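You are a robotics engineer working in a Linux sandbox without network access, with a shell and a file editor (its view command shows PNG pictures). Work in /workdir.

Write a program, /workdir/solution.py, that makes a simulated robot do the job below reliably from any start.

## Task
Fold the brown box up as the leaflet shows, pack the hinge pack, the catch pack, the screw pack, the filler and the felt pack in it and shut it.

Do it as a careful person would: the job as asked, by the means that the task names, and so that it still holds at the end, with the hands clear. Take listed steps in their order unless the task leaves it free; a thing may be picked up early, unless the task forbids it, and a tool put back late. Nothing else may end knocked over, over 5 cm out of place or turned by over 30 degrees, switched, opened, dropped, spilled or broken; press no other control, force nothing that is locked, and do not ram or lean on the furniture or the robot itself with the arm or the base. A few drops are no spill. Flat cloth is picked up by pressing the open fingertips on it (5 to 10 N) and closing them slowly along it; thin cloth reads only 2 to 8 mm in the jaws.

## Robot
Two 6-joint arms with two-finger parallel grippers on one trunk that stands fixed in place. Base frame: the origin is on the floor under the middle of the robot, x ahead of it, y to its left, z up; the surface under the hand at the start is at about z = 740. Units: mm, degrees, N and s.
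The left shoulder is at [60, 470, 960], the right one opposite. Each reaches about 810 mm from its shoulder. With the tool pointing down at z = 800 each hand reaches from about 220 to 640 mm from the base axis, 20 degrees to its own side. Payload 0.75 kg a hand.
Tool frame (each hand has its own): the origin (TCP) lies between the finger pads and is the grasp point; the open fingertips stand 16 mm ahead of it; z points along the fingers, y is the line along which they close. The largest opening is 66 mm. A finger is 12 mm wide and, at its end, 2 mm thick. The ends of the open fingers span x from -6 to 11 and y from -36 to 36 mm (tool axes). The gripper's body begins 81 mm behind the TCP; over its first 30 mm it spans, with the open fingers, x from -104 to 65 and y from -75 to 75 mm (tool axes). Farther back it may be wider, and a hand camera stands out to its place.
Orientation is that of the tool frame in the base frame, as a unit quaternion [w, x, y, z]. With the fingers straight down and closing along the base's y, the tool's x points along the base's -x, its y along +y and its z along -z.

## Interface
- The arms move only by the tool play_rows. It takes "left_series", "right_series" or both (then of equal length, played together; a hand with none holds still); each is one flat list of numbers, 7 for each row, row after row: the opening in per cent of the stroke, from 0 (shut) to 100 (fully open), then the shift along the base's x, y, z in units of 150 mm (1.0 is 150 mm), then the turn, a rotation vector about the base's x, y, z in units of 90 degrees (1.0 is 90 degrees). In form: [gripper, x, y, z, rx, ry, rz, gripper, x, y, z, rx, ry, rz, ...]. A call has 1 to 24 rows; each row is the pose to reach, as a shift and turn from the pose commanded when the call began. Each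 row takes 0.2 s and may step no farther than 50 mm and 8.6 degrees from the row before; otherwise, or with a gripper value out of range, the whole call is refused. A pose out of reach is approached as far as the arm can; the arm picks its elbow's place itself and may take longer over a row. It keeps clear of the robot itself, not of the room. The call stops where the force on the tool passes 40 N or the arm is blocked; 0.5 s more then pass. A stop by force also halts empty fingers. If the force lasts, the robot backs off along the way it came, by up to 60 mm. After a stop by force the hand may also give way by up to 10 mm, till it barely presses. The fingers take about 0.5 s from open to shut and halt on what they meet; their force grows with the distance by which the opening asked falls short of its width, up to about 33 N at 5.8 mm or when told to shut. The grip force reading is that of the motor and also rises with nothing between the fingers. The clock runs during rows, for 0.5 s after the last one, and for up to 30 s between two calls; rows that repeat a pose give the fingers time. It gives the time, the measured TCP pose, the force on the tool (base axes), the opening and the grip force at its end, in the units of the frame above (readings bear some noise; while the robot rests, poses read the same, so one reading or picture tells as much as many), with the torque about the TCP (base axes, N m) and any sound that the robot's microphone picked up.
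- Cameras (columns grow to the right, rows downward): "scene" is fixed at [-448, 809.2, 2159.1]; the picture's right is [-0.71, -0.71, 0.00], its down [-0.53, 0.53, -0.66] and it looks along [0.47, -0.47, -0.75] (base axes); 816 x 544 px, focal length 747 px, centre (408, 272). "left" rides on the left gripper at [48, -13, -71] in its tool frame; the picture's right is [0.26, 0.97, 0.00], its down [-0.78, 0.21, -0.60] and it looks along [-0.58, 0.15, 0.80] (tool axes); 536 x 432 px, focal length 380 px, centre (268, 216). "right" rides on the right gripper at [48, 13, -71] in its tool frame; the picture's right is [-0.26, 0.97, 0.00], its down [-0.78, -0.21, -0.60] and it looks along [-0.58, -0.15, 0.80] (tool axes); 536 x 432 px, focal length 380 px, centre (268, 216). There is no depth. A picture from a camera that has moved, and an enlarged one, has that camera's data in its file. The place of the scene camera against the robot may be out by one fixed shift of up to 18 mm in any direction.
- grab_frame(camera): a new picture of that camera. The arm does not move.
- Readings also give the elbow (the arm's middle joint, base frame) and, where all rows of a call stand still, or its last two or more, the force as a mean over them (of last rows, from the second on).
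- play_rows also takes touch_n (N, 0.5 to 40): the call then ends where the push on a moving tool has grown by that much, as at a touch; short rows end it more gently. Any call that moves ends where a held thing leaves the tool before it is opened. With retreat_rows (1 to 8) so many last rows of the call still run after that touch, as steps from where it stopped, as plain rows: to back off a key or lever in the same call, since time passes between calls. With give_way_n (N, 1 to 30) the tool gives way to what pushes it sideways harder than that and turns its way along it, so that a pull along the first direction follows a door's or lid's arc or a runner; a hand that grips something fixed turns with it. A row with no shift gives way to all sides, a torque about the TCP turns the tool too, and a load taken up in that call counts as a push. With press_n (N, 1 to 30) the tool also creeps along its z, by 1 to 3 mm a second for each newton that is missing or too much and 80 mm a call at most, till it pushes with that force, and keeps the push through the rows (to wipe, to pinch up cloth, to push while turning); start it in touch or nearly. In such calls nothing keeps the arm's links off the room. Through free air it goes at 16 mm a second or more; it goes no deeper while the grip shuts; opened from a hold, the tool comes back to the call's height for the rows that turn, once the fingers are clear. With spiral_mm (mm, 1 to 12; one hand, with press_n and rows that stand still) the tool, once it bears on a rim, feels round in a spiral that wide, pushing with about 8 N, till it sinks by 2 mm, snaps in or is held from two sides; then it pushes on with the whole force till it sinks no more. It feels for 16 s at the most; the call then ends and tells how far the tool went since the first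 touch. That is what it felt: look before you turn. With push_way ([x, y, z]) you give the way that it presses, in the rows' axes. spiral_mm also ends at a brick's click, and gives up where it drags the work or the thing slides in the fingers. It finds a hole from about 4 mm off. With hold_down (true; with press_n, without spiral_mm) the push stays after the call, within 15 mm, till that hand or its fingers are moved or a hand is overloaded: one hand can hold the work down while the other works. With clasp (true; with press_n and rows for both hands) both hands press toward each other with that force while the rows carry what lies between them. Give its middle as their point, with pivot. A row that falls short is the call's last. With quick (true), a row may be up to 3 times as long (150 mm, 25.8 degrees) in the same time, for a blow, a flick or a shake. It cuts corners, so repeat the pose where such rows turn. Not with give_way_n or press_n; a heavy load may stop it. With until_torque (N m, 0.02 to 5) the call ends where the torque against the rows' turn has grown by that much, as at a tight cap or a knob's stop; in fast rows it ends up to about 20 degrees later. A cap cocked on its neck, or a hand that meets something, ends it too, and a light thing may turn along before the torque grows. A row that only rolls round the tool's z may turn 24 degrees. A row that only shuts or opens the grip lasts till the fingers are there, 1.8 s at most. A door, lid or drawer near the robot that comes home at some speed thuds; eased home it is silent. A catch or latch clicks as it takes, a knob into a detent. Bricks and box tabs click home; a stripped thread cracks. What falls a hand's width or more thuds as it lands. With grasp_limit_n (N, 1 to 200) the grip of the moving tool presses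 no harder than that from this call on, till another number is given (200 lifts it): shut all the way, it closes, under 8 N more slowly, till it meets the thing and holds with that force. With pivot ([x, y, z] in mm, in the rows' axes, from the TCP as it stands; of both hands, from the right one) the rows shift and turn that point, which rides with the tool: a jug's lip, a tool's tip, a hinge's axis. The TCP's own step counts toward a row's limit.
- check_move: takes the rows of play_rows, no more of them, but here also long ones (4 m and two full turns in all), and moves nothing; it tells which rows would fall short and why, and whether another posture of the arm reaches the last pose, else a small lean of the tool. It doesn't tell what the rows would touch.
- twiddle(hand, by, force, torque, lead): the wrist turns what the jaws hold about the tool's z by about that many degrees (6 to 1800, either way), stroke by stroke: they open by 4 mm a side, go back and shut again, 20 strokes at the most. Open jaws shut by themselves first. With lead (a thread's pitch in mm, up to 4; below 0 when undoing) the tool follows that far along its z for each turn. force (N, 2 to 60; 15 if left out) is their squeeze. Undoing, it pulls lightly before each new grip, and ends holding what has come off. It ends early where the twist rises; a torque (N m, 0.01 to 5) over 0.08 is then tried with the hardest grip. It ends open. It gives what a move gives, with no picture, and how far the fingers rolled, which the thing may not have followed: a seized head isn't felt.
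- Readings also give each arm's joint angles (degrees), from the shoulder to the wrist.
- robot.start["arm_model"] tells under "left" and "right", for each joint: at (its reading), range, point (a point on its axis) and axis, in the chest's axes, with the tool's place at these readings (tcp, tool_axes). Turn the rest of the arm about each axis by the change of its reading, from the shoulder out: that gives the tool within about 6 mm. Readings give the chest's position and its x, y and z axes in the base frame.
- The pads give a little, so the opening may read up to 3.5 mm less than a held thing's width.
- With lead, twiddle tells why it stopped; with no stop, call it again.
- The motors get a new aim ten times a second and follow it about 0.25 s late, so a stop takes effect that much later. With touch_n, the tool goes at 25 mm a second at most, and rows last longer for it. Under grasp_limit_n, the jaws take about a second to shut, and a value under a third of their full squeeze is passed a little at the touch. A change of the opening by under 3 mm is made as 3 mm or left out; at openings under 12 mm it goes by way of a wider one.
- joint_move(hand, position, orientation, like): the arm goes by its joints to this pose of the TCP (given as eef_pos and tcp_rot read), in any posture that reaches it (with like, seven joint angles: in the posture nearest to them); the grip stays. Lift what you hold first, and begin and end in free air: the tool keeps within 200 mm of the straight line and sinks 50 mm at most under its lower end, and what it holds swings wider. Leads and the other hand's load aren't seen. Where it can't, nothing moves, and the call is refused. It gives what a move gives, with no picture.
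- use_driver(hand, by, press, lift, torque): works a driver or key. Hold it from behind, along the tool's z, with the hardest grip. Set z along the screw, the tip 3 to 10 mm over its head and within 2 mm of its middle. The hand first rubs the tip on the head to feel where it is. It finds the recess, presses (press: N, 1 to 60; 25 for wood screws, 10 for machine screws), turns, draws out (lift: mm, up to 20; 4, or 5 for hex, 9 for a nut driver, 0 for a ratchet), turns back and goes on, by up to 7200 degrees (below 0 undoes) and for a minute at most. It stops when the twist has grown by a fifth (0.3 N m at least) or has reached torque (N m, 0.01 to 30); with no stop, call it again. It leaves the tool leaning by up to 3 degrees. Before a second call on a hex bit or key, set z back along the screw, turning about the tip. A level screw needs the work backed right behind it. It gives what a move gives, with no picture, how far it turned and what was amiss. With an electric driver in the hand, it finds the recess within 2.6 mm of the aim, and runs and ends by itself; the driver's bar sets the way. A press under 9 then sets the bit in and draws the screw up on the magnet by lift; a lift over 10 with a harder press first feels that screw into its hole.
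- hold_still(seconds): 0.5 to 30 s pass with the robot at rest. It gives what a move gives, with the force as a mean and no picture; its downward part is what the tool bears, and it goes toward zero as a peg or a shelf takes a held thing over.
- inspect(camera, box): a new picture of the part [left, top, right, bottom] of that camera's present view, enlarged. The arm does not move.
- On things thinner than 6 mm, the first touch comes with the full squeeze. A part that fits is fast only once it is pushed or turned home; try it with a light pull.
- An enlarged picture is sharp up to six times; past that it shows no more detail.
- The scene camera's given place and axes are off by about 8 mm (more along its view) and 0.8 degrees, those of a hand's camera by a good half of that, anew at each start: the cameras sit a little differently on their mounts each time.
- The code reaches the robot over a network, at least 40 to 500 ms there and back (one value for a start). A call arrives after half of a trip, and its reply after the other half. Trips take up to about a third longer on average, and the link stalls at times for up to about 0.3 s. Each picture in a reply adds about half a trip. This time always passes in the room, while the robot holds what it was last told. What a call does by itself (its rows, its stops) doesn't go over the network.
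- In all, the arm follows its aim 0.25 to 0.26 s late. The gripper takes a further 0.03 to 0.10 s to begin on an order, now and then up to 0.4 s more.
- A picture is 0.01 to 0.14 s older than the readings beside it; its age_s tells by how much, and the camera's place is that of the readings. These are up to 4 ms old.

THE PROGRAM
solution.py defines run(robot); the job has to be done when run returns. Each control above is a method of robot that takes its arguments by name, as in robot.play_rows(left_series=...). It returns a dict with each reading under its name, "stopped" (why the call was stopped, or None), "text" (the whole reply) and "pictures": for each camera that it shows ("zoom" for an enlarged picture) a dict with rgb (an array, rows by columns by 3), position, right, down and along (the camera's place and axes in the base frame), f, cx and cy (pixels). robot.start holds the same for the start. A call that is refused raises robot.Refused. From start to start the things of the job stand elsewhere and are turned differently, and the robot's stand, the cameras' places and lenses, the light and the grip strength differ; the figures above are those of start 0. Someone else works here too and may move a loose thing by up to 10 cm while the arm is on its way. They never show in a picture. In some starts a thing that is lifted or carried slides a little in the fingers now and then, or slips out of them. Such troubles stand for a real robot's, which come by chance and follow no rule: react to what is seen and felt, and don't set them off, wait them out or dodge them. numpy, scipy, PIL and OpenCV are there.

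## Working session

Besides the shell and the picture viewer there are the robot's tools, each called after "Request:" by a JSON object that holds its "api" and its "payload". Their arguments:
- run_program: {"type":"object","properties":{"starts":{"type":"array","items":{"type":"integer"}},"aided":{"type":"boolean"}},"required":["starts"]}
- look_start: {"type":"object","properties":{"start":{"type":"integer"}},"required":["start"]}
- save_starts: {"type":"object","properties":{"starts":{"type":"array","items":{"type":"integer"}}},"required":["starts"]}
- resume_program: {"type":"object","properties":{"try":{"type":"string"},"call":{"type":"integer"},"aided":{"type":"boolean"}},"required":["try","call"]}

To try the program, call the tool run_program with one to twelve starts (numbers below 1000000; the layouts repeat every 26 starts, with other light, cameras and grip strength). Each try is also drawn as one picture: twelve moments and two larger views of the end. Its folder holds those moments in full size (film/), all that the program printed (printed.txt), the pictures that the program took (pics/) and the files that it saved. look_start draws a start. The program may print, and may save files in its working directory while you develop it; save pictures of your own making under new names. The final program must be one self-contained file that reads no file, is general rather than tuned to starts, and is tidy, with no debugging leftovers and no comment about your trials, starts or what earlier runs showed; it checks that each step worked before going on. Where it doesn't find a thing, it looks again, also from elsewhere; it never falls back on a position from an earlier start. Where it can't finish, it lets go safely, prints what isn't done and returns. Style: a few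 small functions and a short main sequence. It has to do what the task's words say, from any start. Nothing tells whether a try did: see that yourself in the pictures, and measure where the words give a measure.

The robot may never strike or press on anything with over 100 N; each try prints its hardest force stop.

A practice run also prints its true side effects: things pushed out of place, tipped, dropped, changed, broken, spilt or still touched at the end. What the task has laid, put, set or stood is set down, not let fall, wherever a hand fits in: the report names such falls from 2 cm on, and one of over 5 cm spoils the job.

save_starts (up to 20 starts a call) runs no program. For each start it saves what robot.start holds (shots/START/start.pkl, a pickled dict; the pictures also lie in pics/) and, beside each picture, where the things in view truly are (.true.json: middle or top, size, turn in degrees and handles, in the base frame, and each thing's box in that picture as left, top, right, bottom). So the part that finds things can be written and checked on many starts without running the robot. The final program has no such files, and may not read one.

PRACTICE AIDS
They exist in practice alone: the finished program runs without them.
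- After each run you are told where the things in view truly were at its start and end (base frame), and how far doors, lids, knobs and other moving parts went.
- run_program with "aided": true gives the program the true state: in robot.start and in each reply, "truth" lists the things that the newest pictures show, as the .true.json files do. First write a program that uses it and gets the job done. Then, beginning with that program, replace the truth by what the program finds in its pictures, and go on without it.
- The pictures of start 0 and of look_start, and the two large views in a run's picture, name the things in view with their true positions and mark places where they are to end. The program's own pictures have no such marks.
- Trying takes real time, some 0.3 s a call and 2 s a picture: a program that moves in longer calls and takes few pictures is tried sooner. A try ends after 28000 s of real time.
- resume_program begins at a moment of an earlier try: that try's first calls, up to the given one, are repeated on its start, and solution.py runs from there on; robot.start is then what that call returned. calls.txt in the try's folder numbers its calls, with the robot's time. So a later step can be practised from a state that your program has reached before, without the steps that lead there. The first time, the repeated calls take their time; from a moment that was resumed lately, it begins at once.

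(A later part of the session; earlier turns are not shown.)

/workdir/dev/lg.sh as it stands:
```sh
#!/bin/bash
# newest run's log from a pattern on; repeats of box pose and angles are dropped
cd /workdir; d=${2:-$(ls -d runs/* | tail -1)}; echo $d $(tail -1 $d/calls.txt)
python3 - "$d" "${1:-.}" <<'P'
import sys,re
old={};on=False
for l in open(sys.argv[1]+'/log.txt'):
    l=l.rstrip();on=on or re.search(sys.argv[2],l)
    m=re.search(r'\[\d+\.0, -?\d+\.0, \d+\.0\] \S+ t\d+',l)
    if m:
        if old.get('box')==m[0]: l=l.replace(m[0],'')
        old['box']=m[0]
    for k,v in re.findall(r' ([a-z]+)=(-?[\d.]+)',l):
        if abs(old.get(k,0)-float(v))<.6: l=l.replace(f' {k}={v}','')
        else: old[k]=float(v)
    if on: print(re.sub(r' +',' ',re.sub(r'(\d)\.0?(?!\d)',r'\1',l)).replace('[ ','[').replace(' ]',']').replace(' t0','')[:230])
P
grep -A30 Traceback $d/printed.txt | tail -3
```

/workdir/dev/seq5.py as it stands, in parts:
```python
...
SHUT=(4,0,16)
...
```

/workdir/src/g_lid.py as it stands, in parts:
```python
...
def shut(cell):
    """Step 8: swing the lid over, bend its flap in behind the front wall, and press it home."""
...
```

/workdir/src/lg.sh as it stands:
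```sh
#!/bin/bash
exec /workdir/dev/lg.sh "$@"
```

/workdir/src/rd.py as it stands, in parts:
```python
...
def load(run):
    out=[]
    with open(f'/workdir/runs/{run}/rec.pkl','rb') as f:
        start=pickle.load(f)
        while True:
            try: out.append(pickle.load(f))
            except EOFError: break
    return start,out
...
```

View /tmp/a.png

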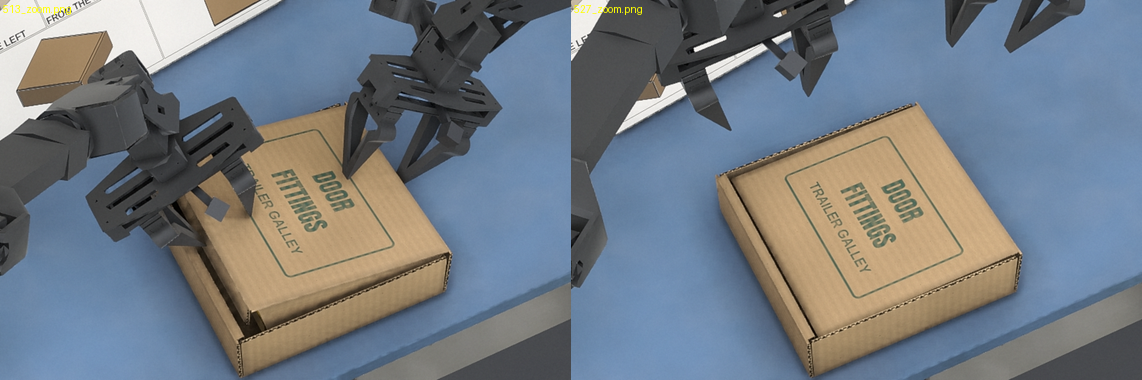

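```bash
cd /workdir
cat dev/seq5.py dev/seq6a.py; grep -n "def tool" -A6 dev/base3.py dev/*.py | head -20; tail -25 runs/034_start1/solution.py 2>/dev/null | cut -c1-220; ls runs/034_start1
```

```text
def cs(a): return np.cos(np.radians(a)),np.sin(np.radians(a))
SHUT=(4,0,16)
def lowtip(R,y=0):
    return (10 if R[2,0]<-.08 else -2 if R[2,0]>.08 else 4,y,16)
def hold(b,h,u,v,R,force=25,over=110):
    t=lowtip(R);W=b.W
    b.go(**{h:[at(W(u,v,over),R,t,g=0),at(W(u,v,14),R,t)]},free=True);b.settle(h,n=1,tol=2)
    b.go(**{h:[at(W(u,v,3),R,t),at(W(u,v,3),R,t,f=[0,0,-force])]},step=8);b.say(h,'hold',t)
def let_go(b,h,up=110):
    p,R=b.arm[h].aim;b.go(**{h:[(p,R,None,[0,0,0]),(p+[0,0,up],R)]})
def other(h): return 'left' if h=='right' else 'right'
def against(b,h,ways,**k):
    """moves h while the other hand, which holds the work down, pushes back"""
    o=other(h);A=b.arm[o];rows=b.arm[h].path(ways,k.pop('step',24),5.5)
    b.go(**{h:rows,o:[(None,None,None,[-f[0],-f[1],A.force[2]]) for *_,f in rows]},step=45,**k)
def wait(b,t):
    while t>0: b.last=b.r.hold_still(seconds=min(t,30));t-=30
def on(b,panel,uv,angles,out=0):
    R,t=panel_frames(angles)[panel];return b.W(*(R@[*uv,-1.5-out]+t))
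def slide(b,c,yaw,spots=((0,-60),(0,230))):
    b.tag='slide';b.truth_frame();c0=b.c[:2].copy();y0=np.degrees(np.arctan2(b.B[1,0],b.B[0,0]));dy=(yaw-y0+180)%360-180
    pt=lambda uv,k,z: np.r_[c0+(c-c0)*k+rz(y0+dy*k)[:2,:2]@uv,740+z]
    R={'left':tool(-65,32),'right':tool(55,25)};T={h:lowtip(R[h]) for h in HANDS};S=dict(zip(HANDS,spots))
    both=lambda f,**k:b.go(**{h:f(h) for h in HANDS},**k)
    for h in HANDS: b.jump(h,*at(pt(S[h],0,110),R[h],T[h]))
    both(lambda h:[at(pt(S[h],0,100),R[h],T[h],g=0),at(pt(S[h],0,12),R[h],T[h])],free=True)
    both(lambda h:[at(pt(S[h],0,3),R[h],T[h]),at(pt(S[h],0,3),R[h],T[h],f=[0,0,-10])],step=8)
    for h in HANDS:b.say(h,'press',T[h])
    both(lambda h:[at(pt(S[h],k,3),R[h],T[h],f=4*unit(pt(S[h],1,0)-pt(S[h],0,0))+[0,0,-10]) for k in np.linspace(0,1,12)],step=15)
    b.frame(c,yaw)
    for h in HANDS:b.say(h,'slid',T[h])
    both(lambda h:[(None,None,None,b.arm[h].force+.8*(b.arm[h].aim[0]-b.arm[h].pose()[0])*[1,1,0])])
    for h in HANDS:b.say(h,'slid',T[h])
    both(lambda h:[(None,None,None,[0,0,0]),at(pt(S[h],1,110),R[h],T[h])]);b.pic('scene');b.truth_frame();log(b.c,b.B[:2,0])
def side(b,h,s):
    b.tag=f'side{s}';b.truth_frame();W=b.W;B=b.B;t=SIDE[h];lean=28 if s>0 else 42
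    c,n=cs(lean);R=B@turn([0,s,0],6)@axes([0,-t*n,-c],np.array([t,0,0]));tip=(10,33*s*t,16);go=lambda left,**k:b.go(**{h:left},**k)
    P=lambda r,a,dz=0,out=0: b.W(s*(101.5+r*cs(a)[0]+out*cs(a)[1]),V,1.5+r*cs(a)[1]-out*cs(a)[0]+dz)
    def force(a,N,F): c,n=cs(a);return B@[s*(-N*c-F*n),0,-N*n+F*c]
    V=(25 if s>0 else 50)*t
    go([at(W(s*163,V,90),R,tip,g=100),at(W(s*163,V,10),R,tip)],free=True);b.settle(h);b.say(h,'over',tip)
    for N,arc in((15,(4,8,12,15,18,21)),(10,(4,8,12,16,22,28,35,42,50))):
        go([at(W(s*162,V,.5),R,tip,f=[0,0,-2])],step=4)
        against(b,h,[at(W(s*155,V,.5),R,tip,f=force(0,2,-2)),at(W(s*155,V,.5),R,tip,f=force(0,N,-1))],step=4);b.say(h,'edge',tip)
        against(b,h,[at(P(53.5,a,0,1.2),R,tip,f=force(a,N-a/10,min(5,a/2))) for a in arc],to={('side',s):arc[-1]});b.say(h,f'lift',tip);a=arc[-1]
        against(b,h,[at(P(53.5,a*.7,0,1.2),R,tip,f=force(a*.7,5,1)),at(P(64,a*.55),R,tip,f=[0,0,0])],to={('side',s):a*.4},step=6);b.say(h,'off',tip)
        if N==15: go([at(W(s*163,V,8),R,tip)],step=10)
    b.truth_frame();V=45*t;o=other(h);let_go(b,o,10);hold(b,o,-20*s,-40*t,b.arm[o].aim[1],25,20)
    go([at(W(s*165,V,25),R,tip),at(W(s*163,V,6),R,tip)],step=12)
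    way=[at(P(53.5,a,-d,1.5),R,tip,f=force(a,N,F)) for a,d,N,F in [(20,13,0,0),(22,13,4,2),(32,13,4,4),(45,13,3,4),(60,12,1,4)]]
    against(b,h,way,step=6,to={('side',s):60});b.say(h,'half',tip)
    against(b,h,[at(P(45,a,0,1.5),R,tip,f=force(a,0,F)) for a,F in ((75,4),(90,4),(105,4),(120,5),(132,6),(142,10),(150,14))],step=8,to={('side',s):151});b.say(h,f'pushed',tip)
    for i in range(2): wait(b,6);b.say(h,f'held',tip)
    against(b,h,[at(P(47,a,0,4),R,tip,f=[0,0,0]) for a in [*range(140,65,-15),70]],step=10,to={('side',s):90});b.say(h,'back',tip)
    go([at(P(50,70,55,4),R,tip)],step=15)
def wall_point(b,s,sa,z,i,v): C,S=cs(sa);return b.W(s*(101.5+z*C-i*S),v,1.5+z*S+i*C)
def ear(b,h,s,t,lean,hlean,sa=85,top=154):
    b.tag=f'ear{s}{t}';b.truth_frame();W=b.W;B=b.B;go=lambda left,**k:b.go(**{h:left},**k);o=other(h)
    c,n=cs(hlean);H=B@turn([0,s,0],90-sa)@axes([0,t*n,-c],np.array([-t,0,0]))
    c,n=cs(lean);R=B@axes([0,-t*n,-c],np.array([t,0,0]));e=('ear',s,t)
    def sweep(a,r,z=36):
        c,n=cs(a);return at(wall_point(b,s,sa,z,r*n-1.5*c-9*np.clip(c*4,-1,1),t*(98.2+r*c+1.5*n+6*np.clip(n*4,-1,1))),R,SHUT,g=0)
    b.go(**{o:[at(wall_point(b,s,sa,90,0,-t*50),H,SHUT,g=50)],h:[sweep(-45,56,85)]},free=True)
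    b.go(**{o:[at(wall_point(b,s,sa,34,0,-t*20),H,SHUT)],h:[sweep(-45,56)]},free=True,step=15);b.settle(o,h,n=2,tol=1.5)
    b.go(**{o:[(None,None,0)]*3+[(None,None,0,[0,0,-8])]});b.say(o,'pinched',SHUT)
    go([sweep(*x) for x in((-30,54),(-10,50),(15,46),(30,43),(45,42))],step=8,to={e:45});b.say(h,'45',SHUT)
    go([sweep(a,42) for a in(60,75,90)],step=8,to={e:90});b.say(h,'90',SHUT)
    go([sweep(a,42) for a in(105,120,135,top)],step=8,to={e:top});b.say(h,'top',SHUT)
    wait(b,8);b.say(h,'held',SHUT)
    go([sweep(a,42) for a in(130,110,90,72)],step=10,to={e:85});b.say(h,'back',SHUT)
    b.go(**{o:[(None,None,0,[0,0,0]),(None,None,50),(None,None,50)]})
    b.go(**{k:[(b.arm[k].aim[0]+[0,0,60],)] for k in HANDS},step=15);b.say(h,'left',SHUT)
def part1(b):
    W=b.W
    slide(b,np.array([400,-5]),180)
    b.go(right=[at(W(-20,0,130),tool(80,42))],left=[at(W(100,-60,130),tool(-90,25))])
    hold(b,'right',-20,0,tool(80,42),30)
    side(b,'left',1);let_go(b,'right')
    b.go(right=[at(W(-90,90,130),tool(85,35))]);hold(b,'left',5,20,tool(-85,42),30)
    side(b,'right',-1);let_go(b,'left',90);b.zoom(W(0,0,0),200)
def part2(b):
    ear(b,'right',-1,1,25,42);ear(b,'right',1,1,28,40);ear(b,'left',1,-1,28,40);ear(b,'left',-1,-1,30,42)
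    b.zoom(b.W(0,0,0),200)
SY=-1
def Rf(b,tilt): c,n=cs(tilt);return b.B@axes([0,n,-c],np.array([0,SY,0.]))
def front(b,h='left'):
    b.tag='front';b.truth_frame();W=b.W;B=b.B;go=lambda left,**k:b.go(**{h:left},**k)
    R=Rf(b,25);tip=(4,-33*SY,16);F=lambda y,z:B@[0,y,z];N=7
    b.go(right=[at(W(0,45,110),tool(80,35))],left=[at(W(0,-170,130),b.arm[h].aim[1])]);b.jump(h,*at(W(0,-222,110),R,tip));hold(b,'right',0,45,tool(80,35),25)
    go([at(W(0,-222,90),R,tip,g=100),at(W(0,-222,10),R,tip)],free=True);b.settle(h);b.say(h,'over',tip)
    for k in range(2):
        go([at(W(0,-221,1),R,tip,f=[0,0,-2])],step=4)
        against(b,h,[at(W(0,-213,1),R,tip,f=F(2,-2)),at(W(0,-213,1),R,tip,f=F(N,-1))],step=4);b.say(h,'edge',tip)
        for v,z,t in((-212,10,27),(-210,20,31),(-206,32,37),(-199,45,44),(-190,58,50)):
            against(b,h,[at(W(0,v,z),Rf(b,t),tip,f=F(N-z/20,2))],step=5);b.say(h,f'lift {z}',tip)
        against(b,h,[at(W(0,-203,38),Rf(b,45),tip,f=F(2,1)),at(W(0,-222,22),Rf(b,40),tip,f=[0,0,0])],to={'front':10},step=6);b.say(h,'off',tip)
        if k==0: go([at(W(0,-222,8),R,tip)],step=10)
    R=Rf(b,10);N=12
    go([at(W(0,-222,8),R,tip)],step=10)
    go([at(W(0,-221,.5),R,tip,f=[0,0,-2])],step=4)
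    against(b,h,[at(W(0,-213,.5),R,tip,f=F(2,-2)),at(W(0,-213,.5),R,tip,f=F(N,-1))],step=4);b.say(h,'edge3',tip)
    for v,z,t,n in((-212.5,10,16,12),(-211,20,24,12),(-207,32,33,11),(-200,45,42,9),(-190,58,48,6)):
        against(b,h,[at(W(0,v,z),Rf(b,t),tip,f=F(n,3.5-n*z/120))],step=5);b.say(h,f'lift {z}',tip)
    against(b,h,[at(W(0,-203,38),Rf(b,45),tip,f=F(2,1)),at(W(0,-222,22),Rf(b,40),tip,f=[0,0,0])],to={'front':10},step=6);b.say(h,'off',tip)
    R=Rf(b,42)
    go([at(W(0,-226,22),R,SHUT,g=0),at(W(0,-226,8),R,SHUT),at(W(0,-212,7),R,SHUT)],step=8);b.say(h,'under',SHUT)
    for A in((12,24,36),(48,60,72),(82,90)):
        against(b,h,[at(on(b,'inner',(0,-197),{'front':a},1),R,SHUT,f=F(2.5*cs(a)[1],2.5*cs(a)[0])) for a in A],step=12,to={'front':A[-1]});b.say(h,f'front {A[-1]}',SHUT)
def roll(b,h='left'):
    b.tag='roll';W=b.W;B=b.B;go=lambda left,**k:b.go(**{h:left},**k);F=lambda y,z:B@[0,y,z]
    for A in([(15,42,10),(30,40,25)],[(45,32,45),(60,25,62)],[(75,20,60),(90,15,0)],[(105,8,0),(120,0,0)],[(135,-4,0),(150,-5,0)],[(165,-5,0),(180,-4,0)]):
        ways=[]
        for psi,tilt,gap in A:
            ang={'front':90,'top':min(90,psi*.75),'inner':psi-min(90,psi*.75)};p=on(b,'inner',(0,-197),ang,0);vp=((p-b.c)@B)[1];c,n=cs(psi)
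            gap=gap or (vp+103)/cs(tilt)[0]
            ways.append(at(p,Rf(b,tilt),(4,SY*(gap/2+(1 if psi<90 else 0)),16),g=gap/.66,f=F(max(7*c,4),-7*n)))
        against(b,h,ways,step=8,to=ang);b.say(h,f'roll {psi}',SHUT)
        if psi in(60,120,180): b.zoom(W(0,-100,20),120)
    def raw(dz,g,n=3,**k):
        r=b.last=b.r.play_rows(left_series=[g,0,0,dz/150,0,0,0]*n,right_series=[0,0,0,0,0,0,0]*n,**k);b.say(h,f'raw {dz} {g} {k} {r["stopped"]}',SHUT)
        log([l for l in r['text'].split('\n') if not l.startswith(('clock','left','right','chest'))])
    raw(-8,0,5,grasp_limit_n=13)
    b.tag='press';b.truth_frame();let_go(b,'right',80)
    R=tool(22,45,-90);t=(4,0,16);U=74
    b.go(right=[at(W(U+10,20,120),R,t)]);b.jump('right',*at(W(U+10,0,120),R,t));b.pic('scene');b.truth_frame()
    b.go(right=[at(W(U+15,-80,100),R,t),at(W(U,-97,68),R,t)],free=True);b.settle('right');b.say('right','over',t)
    b.go(right=[at(W(U,-97,58),R,t,f=[0,0,-3])],step=4);b.say('right','on',t)
    for fz in (10,18,26,34,42):
        b.go(right=[(None,None,None,[0,0,-fz])]*2);b.say('right',f'down {fz}',t)
    b.zoom(W(40,-100,40),80)
    raw(0,0,4,grasp_limit_n=200);raw(0,20);raw(0,30)
    b.zoom(W(40,-100,40),80)
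    raw(0,0,4,grasp_limit_n=15)
    b.go(right=[(None,None,None,[0,0,0])]*2);b.say('right','unloaded',t)
    p=b.arm['right'].aim[0];b.go(right=[(p+[0,0,12],)]*2);b.say('right','up12',t)
    b.go(right=[(None,None,30)]*3);b.say('right','opened',t)
    let_go(b,'right',50);b.say('right','up',t)
    b.go(right=[at(W(60,60,130),R,t)])
    raw(0,45,4,grasp_limit_n=200);raw(45,45);raw(45,45);b.say(h,'up',SHUT);b.zoom(W(0,-100,20),120)
dev/kin.py:63:def tool(az, tilt, roll=0):
dev/kin.py-64-    """Fingers lean by tilt from straight down toward the azimuth az; roll 0 has the camera underneath."""
dev/kin.py-65-    return rz(az) @ ry(180 - tilt) @ rz(roll)
dev/kin.py-66-
dev/kin.py-67-
dev/kin.py-68-def jacobian(hand, q):
dev/kin.py-69-    """Shift (mm) and turn (rad) of the tool for a radian of each joint."""
    raw(-8,0,5,grasp_limit_n=13)
    b.tag='press';b.truth_frame();let_go(b,'right',80)
    R=tool(22,45,-90);t=(4,0,16);U=74
    b.go(right=[at(W(U+10,20,120),R,t)]);b.jump('right',*at(W(U+10,0,120),R,t));b.pic('scene');b.truth_frame()
    b.go(right=[at(W(U+15,-80,100),R,t),at(W(U,-97,68),R,t)],free=True);b.settle('right');b.say('right','over',t)
    b.go(right=[at(W(U,-97,58),R,t,f=[0,0,-3])],step=4);b.say('right','on',t)
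    for fz in (10,18,26,34,42):
        b.go(right=[(None,None,None,[0,0,-fz])]*2);b.say('right',f'down {fz}',t)
    b.zoom(W(40,-100,40),80)
    raw(0,0,4,grasp_limit_n=200);raw(0,20);raw(0,30)
    b.zoom(W(40,-100,40),80)
    raw(0,0,4,grasp_limit_n=15)
    b.go(right=[(None,None,None,[0,0,0])]*2);b.say('right','unloaded',t)
    p=b.arm['right'].aim[0];b.go(right=[(p+[0,0,12],)]*2);b.say('right','up12',t)
    b.go(right=[(None,None,30)]*3);b.say('right','opened',t)
    let_go(b,'right',50);b.say('right','up',t)
    b.go(right=[at(W(60,60,130),R,t)])
    raw(0,45,4,grasp_limit_n=200);raw(45,45);raw(45,45);b.say(h,'up',SHUT);b.zoom(W(0,-100,20),120)


def run(robot):
    b=Bot(Rec(robot,None if FAKE else '033_start1',184),1);b.frame((407,13),169.56)
    part1(b);part2(b);front(b);roll(b)


calls.txt
film
film.png
log.txt
pics
printed.txt
rec.pkl
solution.py
```

```bash
cd /workdir; dev/lg.sh . runs/034_start1 | cut -c1-170 | grep -v "^ear-1-1\|^ear1-1\|^ear11" | head -150; grep -n "def axes" -A5 dev/*.py | head -12
```

```text
runs/034_start1 194 375.6 s inspect
press l tip [-0.9 -61.1 3.5] err [-0.9 -1.1 0.5] F [4 -2 11] op 0 25.7 [408, 13, 741] 169
press r tip [0.9 231.8 3] err [0.9 1.8 0] F [5 4 12] op 0 23.3 
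slid l tip [1.8 -63.9 3.8] err [1.8 -3.9 0.8] F [-3 -2 4] op 0 26.3 [407, 2, 741] 177
slid r tip [3.2 226.9 3.3] err [3.2 -3.1 0.3] F [9 1 14] op 0 23.2 
slid l tip [7.4 -59.4 4.1] err [7.4 0.6 1.1] F [1 0 1] op 0 25.7 [408, 0, 741] 177
slid r tip [1.2 228.6 3.5] err [1.2 -1.4 0.5] F [7 -3 13] op 0 23.2 
[408.6 -0.4 740] [-1 0.1]
hold r tip [-21.5 0.6 3.3] err [-1.5 0.6 0.3] F [0 -2 25] op 0 22.5 [409, 0, 741] 177
over l tip [163.3 -24.2 9.9] err [0.3 0.8 -0.1] F [1 -1 -1] op 65.9 0.1 
edge l tip [153.3 -27.8 -2.2] err [-1.7 -2.8 -2.7] F [12 -5 3] op 65.9 0.2 
lift l tip [151.6 -27.8 12.5] err [-0.3 -2.8 -7.1] F [8 -1 -6] op 65.9 0.8 rs=15.9
off l tip [164.6 -28.3 12.5] err [0.4 -3.3 -1.8] F [-3 2 -2] op 65.9 0.1 [409, -1, 741] 177 rs=2.2
edge l tip [153.3 -28.5 -2] err [-1.7 -3.5 -2.5] F [9 -4 2] op 65.9 0.1 
lift l tip [140 -28.7 34.8] err [3.2 -3.7 -6.9] F [6 -1 -4] op 65.9 0.5 rs=43.1
off l tip [158.7 -28.1 29.5] err [0.5 -3.1 -1.5] F [-2 2 -2] op 65.9 0.1 rs=17.9
hold r tip [-19.8 39.8 3.2] err [0.2 -0.2 0.2] F [2 7 23] op 0 23.2 [409, 0, 741] 177
half l tip [134.3 -46.7 31.7] err [4.8 -1.7 -3.4] F [6 -0 -4] op 65.9 0.1 rs=50.2
pushed l tip [65.9 -46 26.5] err [2.6 -1 1.2] F [12 -8 18] op 65.9 0.2 rs=146.7 rfe=-25.3 rbe=-25.2
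held l tip [63 -46.2 21.9] err [-0.3 -1.2 -3.4] F [5 -2 8] op 65.9 0.1 rs=154.4 rfe=-57.1 rbe=-57
held l tip [62.7 -46.2 21.2] err [-0.6 -1.2 -4.1] F [5 -1 8] op 65.9 0 rs=155.7 rfe=-61.5 rbe=-61.5
back l tip [122.4 -47.4 42.5] err [1.1 -2.4 -1.8] F [-3 3 -3] op 65.9 0.1 rs=92.7 rfe=-33.4 rbe=-33.4
hold l tip [4.8 20.1 3.1] err [-0.2 0.1 0.1] F [4 -4 25] op 0 25.9 [409, -1, 741] 177
over r tip [-162.5 48.1 11.7] err [0.5 -1.9 1.7] F [6 3 1] op 65.9 0.1 
edge r tip [-154 50.5 1] err [1 0.5 0.5] F [-14 -4 -1] op 65.9 0.4 
lift r tip [-152.1 51.3 15.6] err [-0.2 1.3 -4] F [-16 -4 -5] op 65.9 0 [410, -1, 741] 177 ls=16.2
off r tip [-163.9 50.2 14.7] err [0.3 0.2 0.4] F [6 4 1] op 65.9 0 ls=1.8
edge r tip [-154 49.5 0.9] err [1 -0.5 0.4] F [-13 -5 -2] op 65.9 0.1 
lift r tip [-136.5 50.4 39.2] err [0.3 0.4 -2.5] F [-11 -4 -3] op 65.9 0.4 [410, -2, 741] 176 ls=48.8
off r tip [-157.1 50.3 30.8] err [1.2 0.3 -0.3] F [5 4 1] op 65.9 0.1 ls=21.2
hold l tip [19.3 -40.3 3.2] err [-0.7 -0.3 0.2] F [6 -4 22] op 0 26.4 [409, -2, 741] 177
half r tip [-128.2 44.7 29.8] err [1.4 -0.3 -5.3] F [-9 -5 -5] op 65.9 0.1 [409, -2, 741] 176 ls=57.4
pushed r tip [-70.1 48.4 29.5] err [-6.8 3.4 4.2] F [-8 1 11] op 65.9 0.3 [409, -3, 741] 176 ls=139.9 lbe=-9.1 lfe=-9.1
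held r tip [-67.7 48.5 26.5] err [-4.4 3.5 1.2] F [-8 1 9] op 65.9 0.1 ls=145.1 lbe=-24 lfe=-24
held r tip [-66.8 48.5 25.4] err [-3.6 3.5 0.1] F [-6 1 10] op 65.9 0.1 ls=146.9 lbe=-27.9 lfe=-27.9
back r tip [-120.6 45.9 43.7] err [0.7 0.9 -0.6] F [5 3 1] op 65.9 0 ls=87.2 lbe=-12.9 lfe=-12.9
pinched l tip [-105.3 -20.7 36] err [-0.8 -0.7 0.6] F [-5 3 0] op 1.9 33.2 [410, -3, 742] 176 ls=85.6
45 r tip [-89.4 135.6 44.2] err [-4.3 0.7 5.1] F [-5 -1 -1] op 0 24 [411, -1, 742] 175 lbe=31.7
90 r tip [-65.3 105.1 44.9] err [-2.5 -0.6 3.9] F [-4 -3 -2] op 0 23.7 lbe=88.1
top r tip [-77.4 64.7 43] err [-1.4 -2.4 3.1] F [5 3 1] op 0 24.1 lbe=147.2
held r tip [-78.8 63.5 43.1] err [-2.8 -3.6 3.2] F [2 2 2] op 0 24.1 lbe=149
back r tip [-77.4 115.7 43] err [-3.2 -2.9 3] F [4 3 1] op 0 23.5 [411, -1, 742] 176 lbe=88.2
left r tip [-77.8 116.3 106] err [-3.5 -2.4 5.9] F [2 -0 -2] op 0 23.3 [412, -2, 742] 176 ls=84.9
pinched l tip [103.5 -20 36.6] err [-1 -0 1.3] F [0 1 0] op 1.9 33.2 [413, -2, 742] 176 rs=84.7
45 r tip [80.3 133.3 42.7] err [-4.8 -1.6 3.6] F [2 4 1] op 0 23.8 [414, 0, 742] 176 rbe=39.8
90 r tip [58.7 103.1 43.8] err [-4.1 -2.6 2.8] F [3 4 1] op 0 23.9 [414, 0, 741] 176 rbe=89
top r tip [73.3 65.9 41.2] err [-2.7 -1.2 1.3] F [1 2 2] op 0 23.7 rbe=143.4
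held r tip [74.1 65.3 40.7] err [-1.9 -1.8 0.8] F [0 1 2] op 0 23.8 rbe=145
back r tip [75.7 120.8 37.1] err [1.4 2.1 -2.9] F [-2 -3 -2] op 0 23.7 rbe=85.7
left r tip [69.9 117.1 102.8] err [-4.4 -1.5 2.8] F [0 0 -2] op 0 23.3 [414, 0, 742] 176
pinched r tip [105.9 21 34.7] err [1.4 1 -0.7] F [-2 -3 4] op 1.9 32.9 [413, 1, 742] 177
45 l tip [85.3 -137.6 38.6] err [0.2 -2.6 -0.5] F [4 -3 1] op 0 25.7 [413, 1, 741] 177 rfe=40.3
90 l tip [63.4 -109 38.7] err [0.6 -3.3 -2.3] F [2 -2 0] op 0 25.7 [412, 1, 741] 177 rfe=85.5
top l tip [74.4 -69.9 37.7] err [-1.6 -2.8 -2.2] F [-5 2 -2] op 0 25.3 [412, 0, 741] 177 rfe=140.6
held l tip [75.5 -70 38.7] err [-0.5 -2.9 -1.2] F [-2 1 -2] op 0 25.9 
back l tip [74.8 -119.9 38] err [0.5 -1.3 -2] F [-3 2 -3] op 0 25.5 rfe=83.3
left l tip [73.9 -120.9 97.9] err [-0.4 -2.3 -2.1] F [-0 -1 -3] op 0 25.5 
pinched r tip [-104.7 18.9 35.8] err [-0.2 -1.1 0.4] F [4 4 8] op 1.9 32.5 
45 l tip [-87 -138.1 37.9] err [-1.9 -3.2 -1.2] F [-5 -0 -0] op 0 25.9 lfe=36.4
90 l tip [-63.3 -107.6 39] err [-0.5 -1.9 -2] F [-5 0 -2] op 0 25.2 lfe=88.3
top l tip [-73.4 -67.5 40.2] err [2.6 -0.4 0.4] F [6 -3 1] op 0 25.5 [413, 0, 741] 177 lfe=141.3 ls=84.3
held l tip [-74 -66.9 40] err [2 0.2 0.1] F [2 -1 1] op 0 26.3 [413, 1, 741] 177 lfe=142.4
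back l tip [-72.9 -118.9 41.4] err [1.4 -0.3 1.4] F [5 -2 2] op 0 26.1 lfe=84.2
left l tip [-72.3 -120 95.4] err [2 -1.3 -4.6] F [1 1 -2] op 0 25.8 [413, 1, 742] 177
hold r tip [-1.3 46 3.3] err [-1.3 1 0.3] F [3 4 20] op 0 25.9 [414, 1, 741] 177
over l tip [1.3 -222 10] err [1.3 -0 0] F [0 1 -1] op 65.9 0.1 
edge l tip [0.4 -212.7 2] err [0.4 0.3 1] F [4 -5 2] op 65.9 0 
lift 10 l tip [0.3 -212.7 9.5] err [0.3 -0.7 -0.5] F [-3 -3 -3] op 65.9 0.4 iw=1 wt=1.3 fw=2.9
lift 20 l tip [0.3 -211.6 19.2] err [0.3 -1.6 -0.8] F [-2 -3 -2] op 65.9 0.7 iw=3.3 wt=3.8 fw=5.6
lift 32 l tip [0.4 -201.7 34.7] err [0.4 4.3 2.7] F [-3 1 -3] op 65.9 0.1 iw=0.5
lift 45 l tip [0.3 -196.1 47.9] err [0.3 2.9 2.9] F [-3 1 -2] op 65.9 0.1 
lift 58 l tip [-0.7 -186.8 61.3] err [-0.7 3.2 3.3] F [-3 2 -3] op 65.9 0.1 
off l tip [0.4 -221.8 22.3] err [0.4 0.2 0.3] F [-2 0 1] op 65.9 0 
edge l tip [-0.8 -213.4 1.8] err [-0.8 -0.4 0.8] F [5 -6 4] op 65.9 0 
lift 10 l tip [-1.2 -212.8 9.7] err [-1.2 -0.8 -0.3] F [-3 -3 -2] op 65.9 0.3 iw=1.1 wt=1.5 fw=3.4
lift 20 l tip [-1.2 -211.8 19.1] err [-1.2 -1.8 -0.9] F [-3 -4 -2] op 65.9 0 iw=3.3 wt=3.9 fw=6
lift 32 l tip [0.4 -202.6 34.3] err [0.4 3.4 2.3] F [-3 0 -2] op 65.9 0 iw=0.5 wt=0.5
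lift 45 l tip [-0.5 -195.4 47.6] err [-0.5 3.6 2.6] F [-3 2 -2] op 65.9 0 
lift 58 l tip [-0.1 -187.7 61] err [-0.1 2.3 3] F [-3 1 -2] op 65.9 0.1 
off l tip [0 -222.2 22.4] err [0 -0.2 0.4] F [-0 0 1] op 65.9 0.1 [414, 2, 741] 177
edge3 l tip [0.5 -212.9 1.5] err [0.5 0.1 1] F [4 -10 7] op 65.9 0.4 
lift 10 l tip [0.4 -212.5 9.5] err [0.4 -0 -0.5] F [-3 -6 -3] op 65.9 0.3 iw=1.4 wt=1.8 fw=3.4
lift 20 l tip [0.3 -211.3 19.6] err [0.3 -0.3 -0.4] F [-1 -5 -2] op 65.9 0.1 iw=4.2 wt=4.8 fw=5.9
lift 32 l tip [-0 -205.5 32.6] err [-0 1.5 0.6] F [-3 -3 -2] op 65.9 0.6 iw=7.2 wt=8.1 fw=11.3
lift 45 l tip [0 -198.4 45.6] err [0 1.6 0.6] F [-5 -2 -4] op 65.9 0 iw=8.7 wt=9.8 fw=17.4
lift 58 l tip [0.6 -189.9 57.8] err [0.6 0.1 -0.2] F [-4 -1 -3] op 65.9 0.1 fw=25.1
off l tip [1.4 -223.6 21] err [1.4 -1.6 -1] F [-1 0 0] op 65.9 0.1 iw=0.9 wt=0.8 fw=7.5
under l tip [-0.3 -212.9 8.1] err [-0.3 -0.9 1.1] F [2 -0 2] op 0 23.2 
front 36 l tip [-4.9 -186.9 58.3] err [-4.9 -6.7 2.6] F [2 -8 1] op 0 22.9 [416, 1, 741] 176 iw=13.1 wt=14.2 fw=24
front 72 l tip [-1.2 -136.1 91.5] err [-1.2 -2.7 -0] F [-0 -2 -3] op 0 23.1 iw=7 wt=9.1 fw=64.1 lfe=85.3 rfe=85.5
front 90 l tip [0.4 -105.3 97.5] err [0.4 -1.3 0.5] F [3 -4 1] op 0 23.6 wt=8.4 fw=83.5 rfe=88.6 lfe=88.5
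roll 30 l tip [-0.1 -91 87.3] err [-0.1 1.8 3.5] F [2 -4 6] op 25.2 0.5 iw=13.3 wt=18 fw=90.6 rfe=91.1 lfe=91.2
roll 60 l tip [0.9 -91.6 67.4] err [0.9 4 2.5] F [3 -0 6] op 62.8 1.7 wt=47.8 iw=12.5 rfe=93.2 lfe=93.9
roll 90 l tip [1 -81.1 53.4] err [1 0.3 0.5] F [5 -5 8] op 45.8 1.7 wt=74.1 iw=14 rfe=97.6 lfe=98 ls=86.5
roll 120 l tip [-0.2 -83.1 40.2] err [-0.2 -0 2.1] F [5 -7 9] op 39.9 1.8 wt=73.1 iw=46.9 lfe=94.3 rfe=94.3 ls=87.4
ODD 323 ['stopped in row 2 (left hand): the held thing left the tool; the commanded pose is now the measured one']
roll 150 l tip [0.4 -90.7 25.7] err [0.4 -1.3 0.1] F [1 -3 -1] op 26.7 3.7 [416, 0, 741] 176 iw=77.4 wt=76.4 fw=89.4 lfe=89.9 rfe=89.6 ls=88.4
ODD 329.2 ['stopped in row 2 (left hand): the held thing left the tool; the commanded pose is now the measured one']
ODD 330.6 ['stopped in row 1 (left hand): the held thing left the tool; the commanded pose is now the measured one']
roll 180 l tip [-2.2 -96.8 27.7] err [-2.2 1.5 8.5] F [2 -4 -3] op 8.4 29.6 [417, -1, 742] 176 iw=110.9 wt=69.1 fw=90.4
raw -8 0 {'grasp_limit_n': 13} None l tip [-4 -96 27.6] err [-4 2.3 8.3] F [-1 -4 0] op 8.6 14.1 [418, -2, 742] 175 rs=88.3
[]
over r tip [75.5 -95.9 65.5] err [1.5 1.1 -2.5] F [-1 -4 -1] op 0 25.4 [417, -7, 742] 176 iw=111.8 wt=68.2
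on r tip [75.7 -96.3 59.3] err [1.7 0.7 1.3] F [1 4 8] op 0 25.6 [418, -7, 743] 175 t1
down 10 r tip [75.4 -96.3 59.2] err [1.4 0.7 1.2] F [1 5 13] op 0 25.5 
down 18 r tip [75.2 -96.5 59.1] err [1.2 0.5 1.1] F [-0 2 19] op 0 25.6 
down 26 r tip [75 -96.7 58.8] err [1 0.3 0.8] F [-0 2 24] op 0 25.6 [418, -7, 744] 176 t1 iw=110.6 wt=69.5
down 34 r tip [74.8 -96.4 58.4] err [0.8 0.6 0.4] F [-0 1 28] op 0 25.6 [418, -7, 743] 176 t1 iw=107.9 wt=72.3
down 42 r tip [74.7 -95.6 57.7] err [0.7 1.4 -0.3] F [-1 3 30] op 0 25.8 [418, -6, 743] 176 t1 iw=101.8 wt=78.6
raw 0 0 {'grasp_limit_n': 200} None l tip [3.4 -99.4 28] err [-3.4 6.2 8.8] F [1 -2 -2] op 8.4 32.9 iw=100.9 wt=79.5
['heard: click, click']
raw 0 20 {} None l tip [3.6 -98.6 28.2] err [-3.1 7 8.9] F [1 -1 -1] op 13.4 0.1 [418, -6, 742] 176 wt=84.7 iw=94.5 rs=89
[]
raw 0 30 {} None l tip [3.3 -98.4 28.7] err [-3.4 7.2 9.4] F [1 -2 -0] op 19.3 0.2 wt=89.5 iw=89.7 ls=89.2
[]
raw 0 0 {'grasp_limit_n': 15} None l tip [3 -99 29.3] err [-3.7 6.6 10.1] F [0 -2 0] op 8.8 16.4 [418, -7, 742] 176 iw=90.5
[]
unloaded r tip [75.6 -95.8 55.9] err [1.6 1.2 -2.1] F [0 7 4] op 0 26.4 [418, -7, 741] 176
up12 r tip [76.1 -93.5 60.7] err [2.1 3.5 -9.3] F [-1 -2 -3] op 0 25.8 [417, -7, 742] 176
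opened r tip [75.1 -93.7 65.3] err [1.1 3.3 -4.7] F [-0 -0 -1] op 19.9 0 [417, -8, 742] 176
up r tip [74.7 -95.8 113.5] err [0.7 1.2 -6.5] F [1 1 -2] op 19.9 0.1 
raw 0 45 {'grasp_limit_n': 200} None l tip [3 -94.7 31.3] err [-3.7 10.9 12.1] F [-2 3 -1] op 29.8 0.1 [419, -12, 741] 176 wt=88.6 fw=89.5
[]
raw 45 45 {} None l tip [6.1 -98.2 62.3] err [-0.6 7.4 43.1] F [0 1 -2] op 29.8 0 
[]
raw 45 45 {} None l tip [3.4 -96.9 107.9] err [-3.3 8.7 88.7] F [1 0 -2] op 29.8 0.1 
[]
up l tip [3.4 -96.9 107.9] err [-3.3 8.7 88.7] F [1 0 -2] op 29.8 0.1 
dev/base2.py:77:def axes(z,y):
dev/base2.py-78-    z=unit(z);y=unit(y-z*np.dot(y,z));return np.array([np.cross(y,z),y,z]).T
--
dev/base3.py:115:def axes(z,y):
dev/base3.py-116-    z=unit(z);y=unit(y-z*np.dot(y,z));return np.array([np.cross(y,z),y,z]).T
--
dev/srch.py:4:def axes(z,y):
dev/srch.py-5-    z=unit(z);y=unit(y-z*np.dot(y,z));return np.array([np.cross(y,z),y,z]).T
dev/srch.py-6-def at(p,R,tip=(4,0,16)): return np.array(p)-R@tip,R
dev/srch.py-7-def parts(h,p,R,op):
dev/srch.py-8-    q=nearest(h,p,R,np.array([30,20,80,0,70,30]))
dev/srch.py-9-    if q is None: return None,None
```

```bash
cd /workdir; cat > dev/topv.py <<'E'
import pickle,json,numpy as np,cv2,sys
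def top(pic,xs,ys,z=740):
    X,Y=np.meshgrid(xs,ys,indexing='ij');d=np.stack([X,Y,0*X+z],-1)-pic['position'];w=d@pic['along']
    return cv2.remap(np.ascontiguousarray(pic['rgb']),(pic['cx']+pic['f']*(d@pic['right'])/w).astype('f4'),(pic['cy']+pic['f']*(d@pic['down'])/w).astype('f4'),cv2.INTER_LINEAR)
if __name__=='__main__':
    out=[]
    for n in range(20):
        p=pickle.load(open(f'shots/{n}/start.pkl','rb'))['pictures']['scene'];p={k:np.array(v) for k,v in p.items()}
        im=top(p,np.arange(900,100,-4.),np.arange(800,-800,-4.)).copy()
        for x in(245,555): cv2.line(im,(0,(900-x)//4),(400,(900-x)//4),(255,0,0),1)
        for y in(-500,0,500): cv2.line(im,((800-y)//4,0),((800-y)//4,200),(255,255,0),1)
        cv2.putText(im,str(n),(3,14),0,.5,(255,255,0),1);out.append(im)
    cv2.imwrite('/tmp/a.png',np.vstack([np.hstack(out[i:i+4]) for i in range(0,20,4)])[:,:,::-1])
E
python3 dev/topv.py
```

```text
(no output)
```

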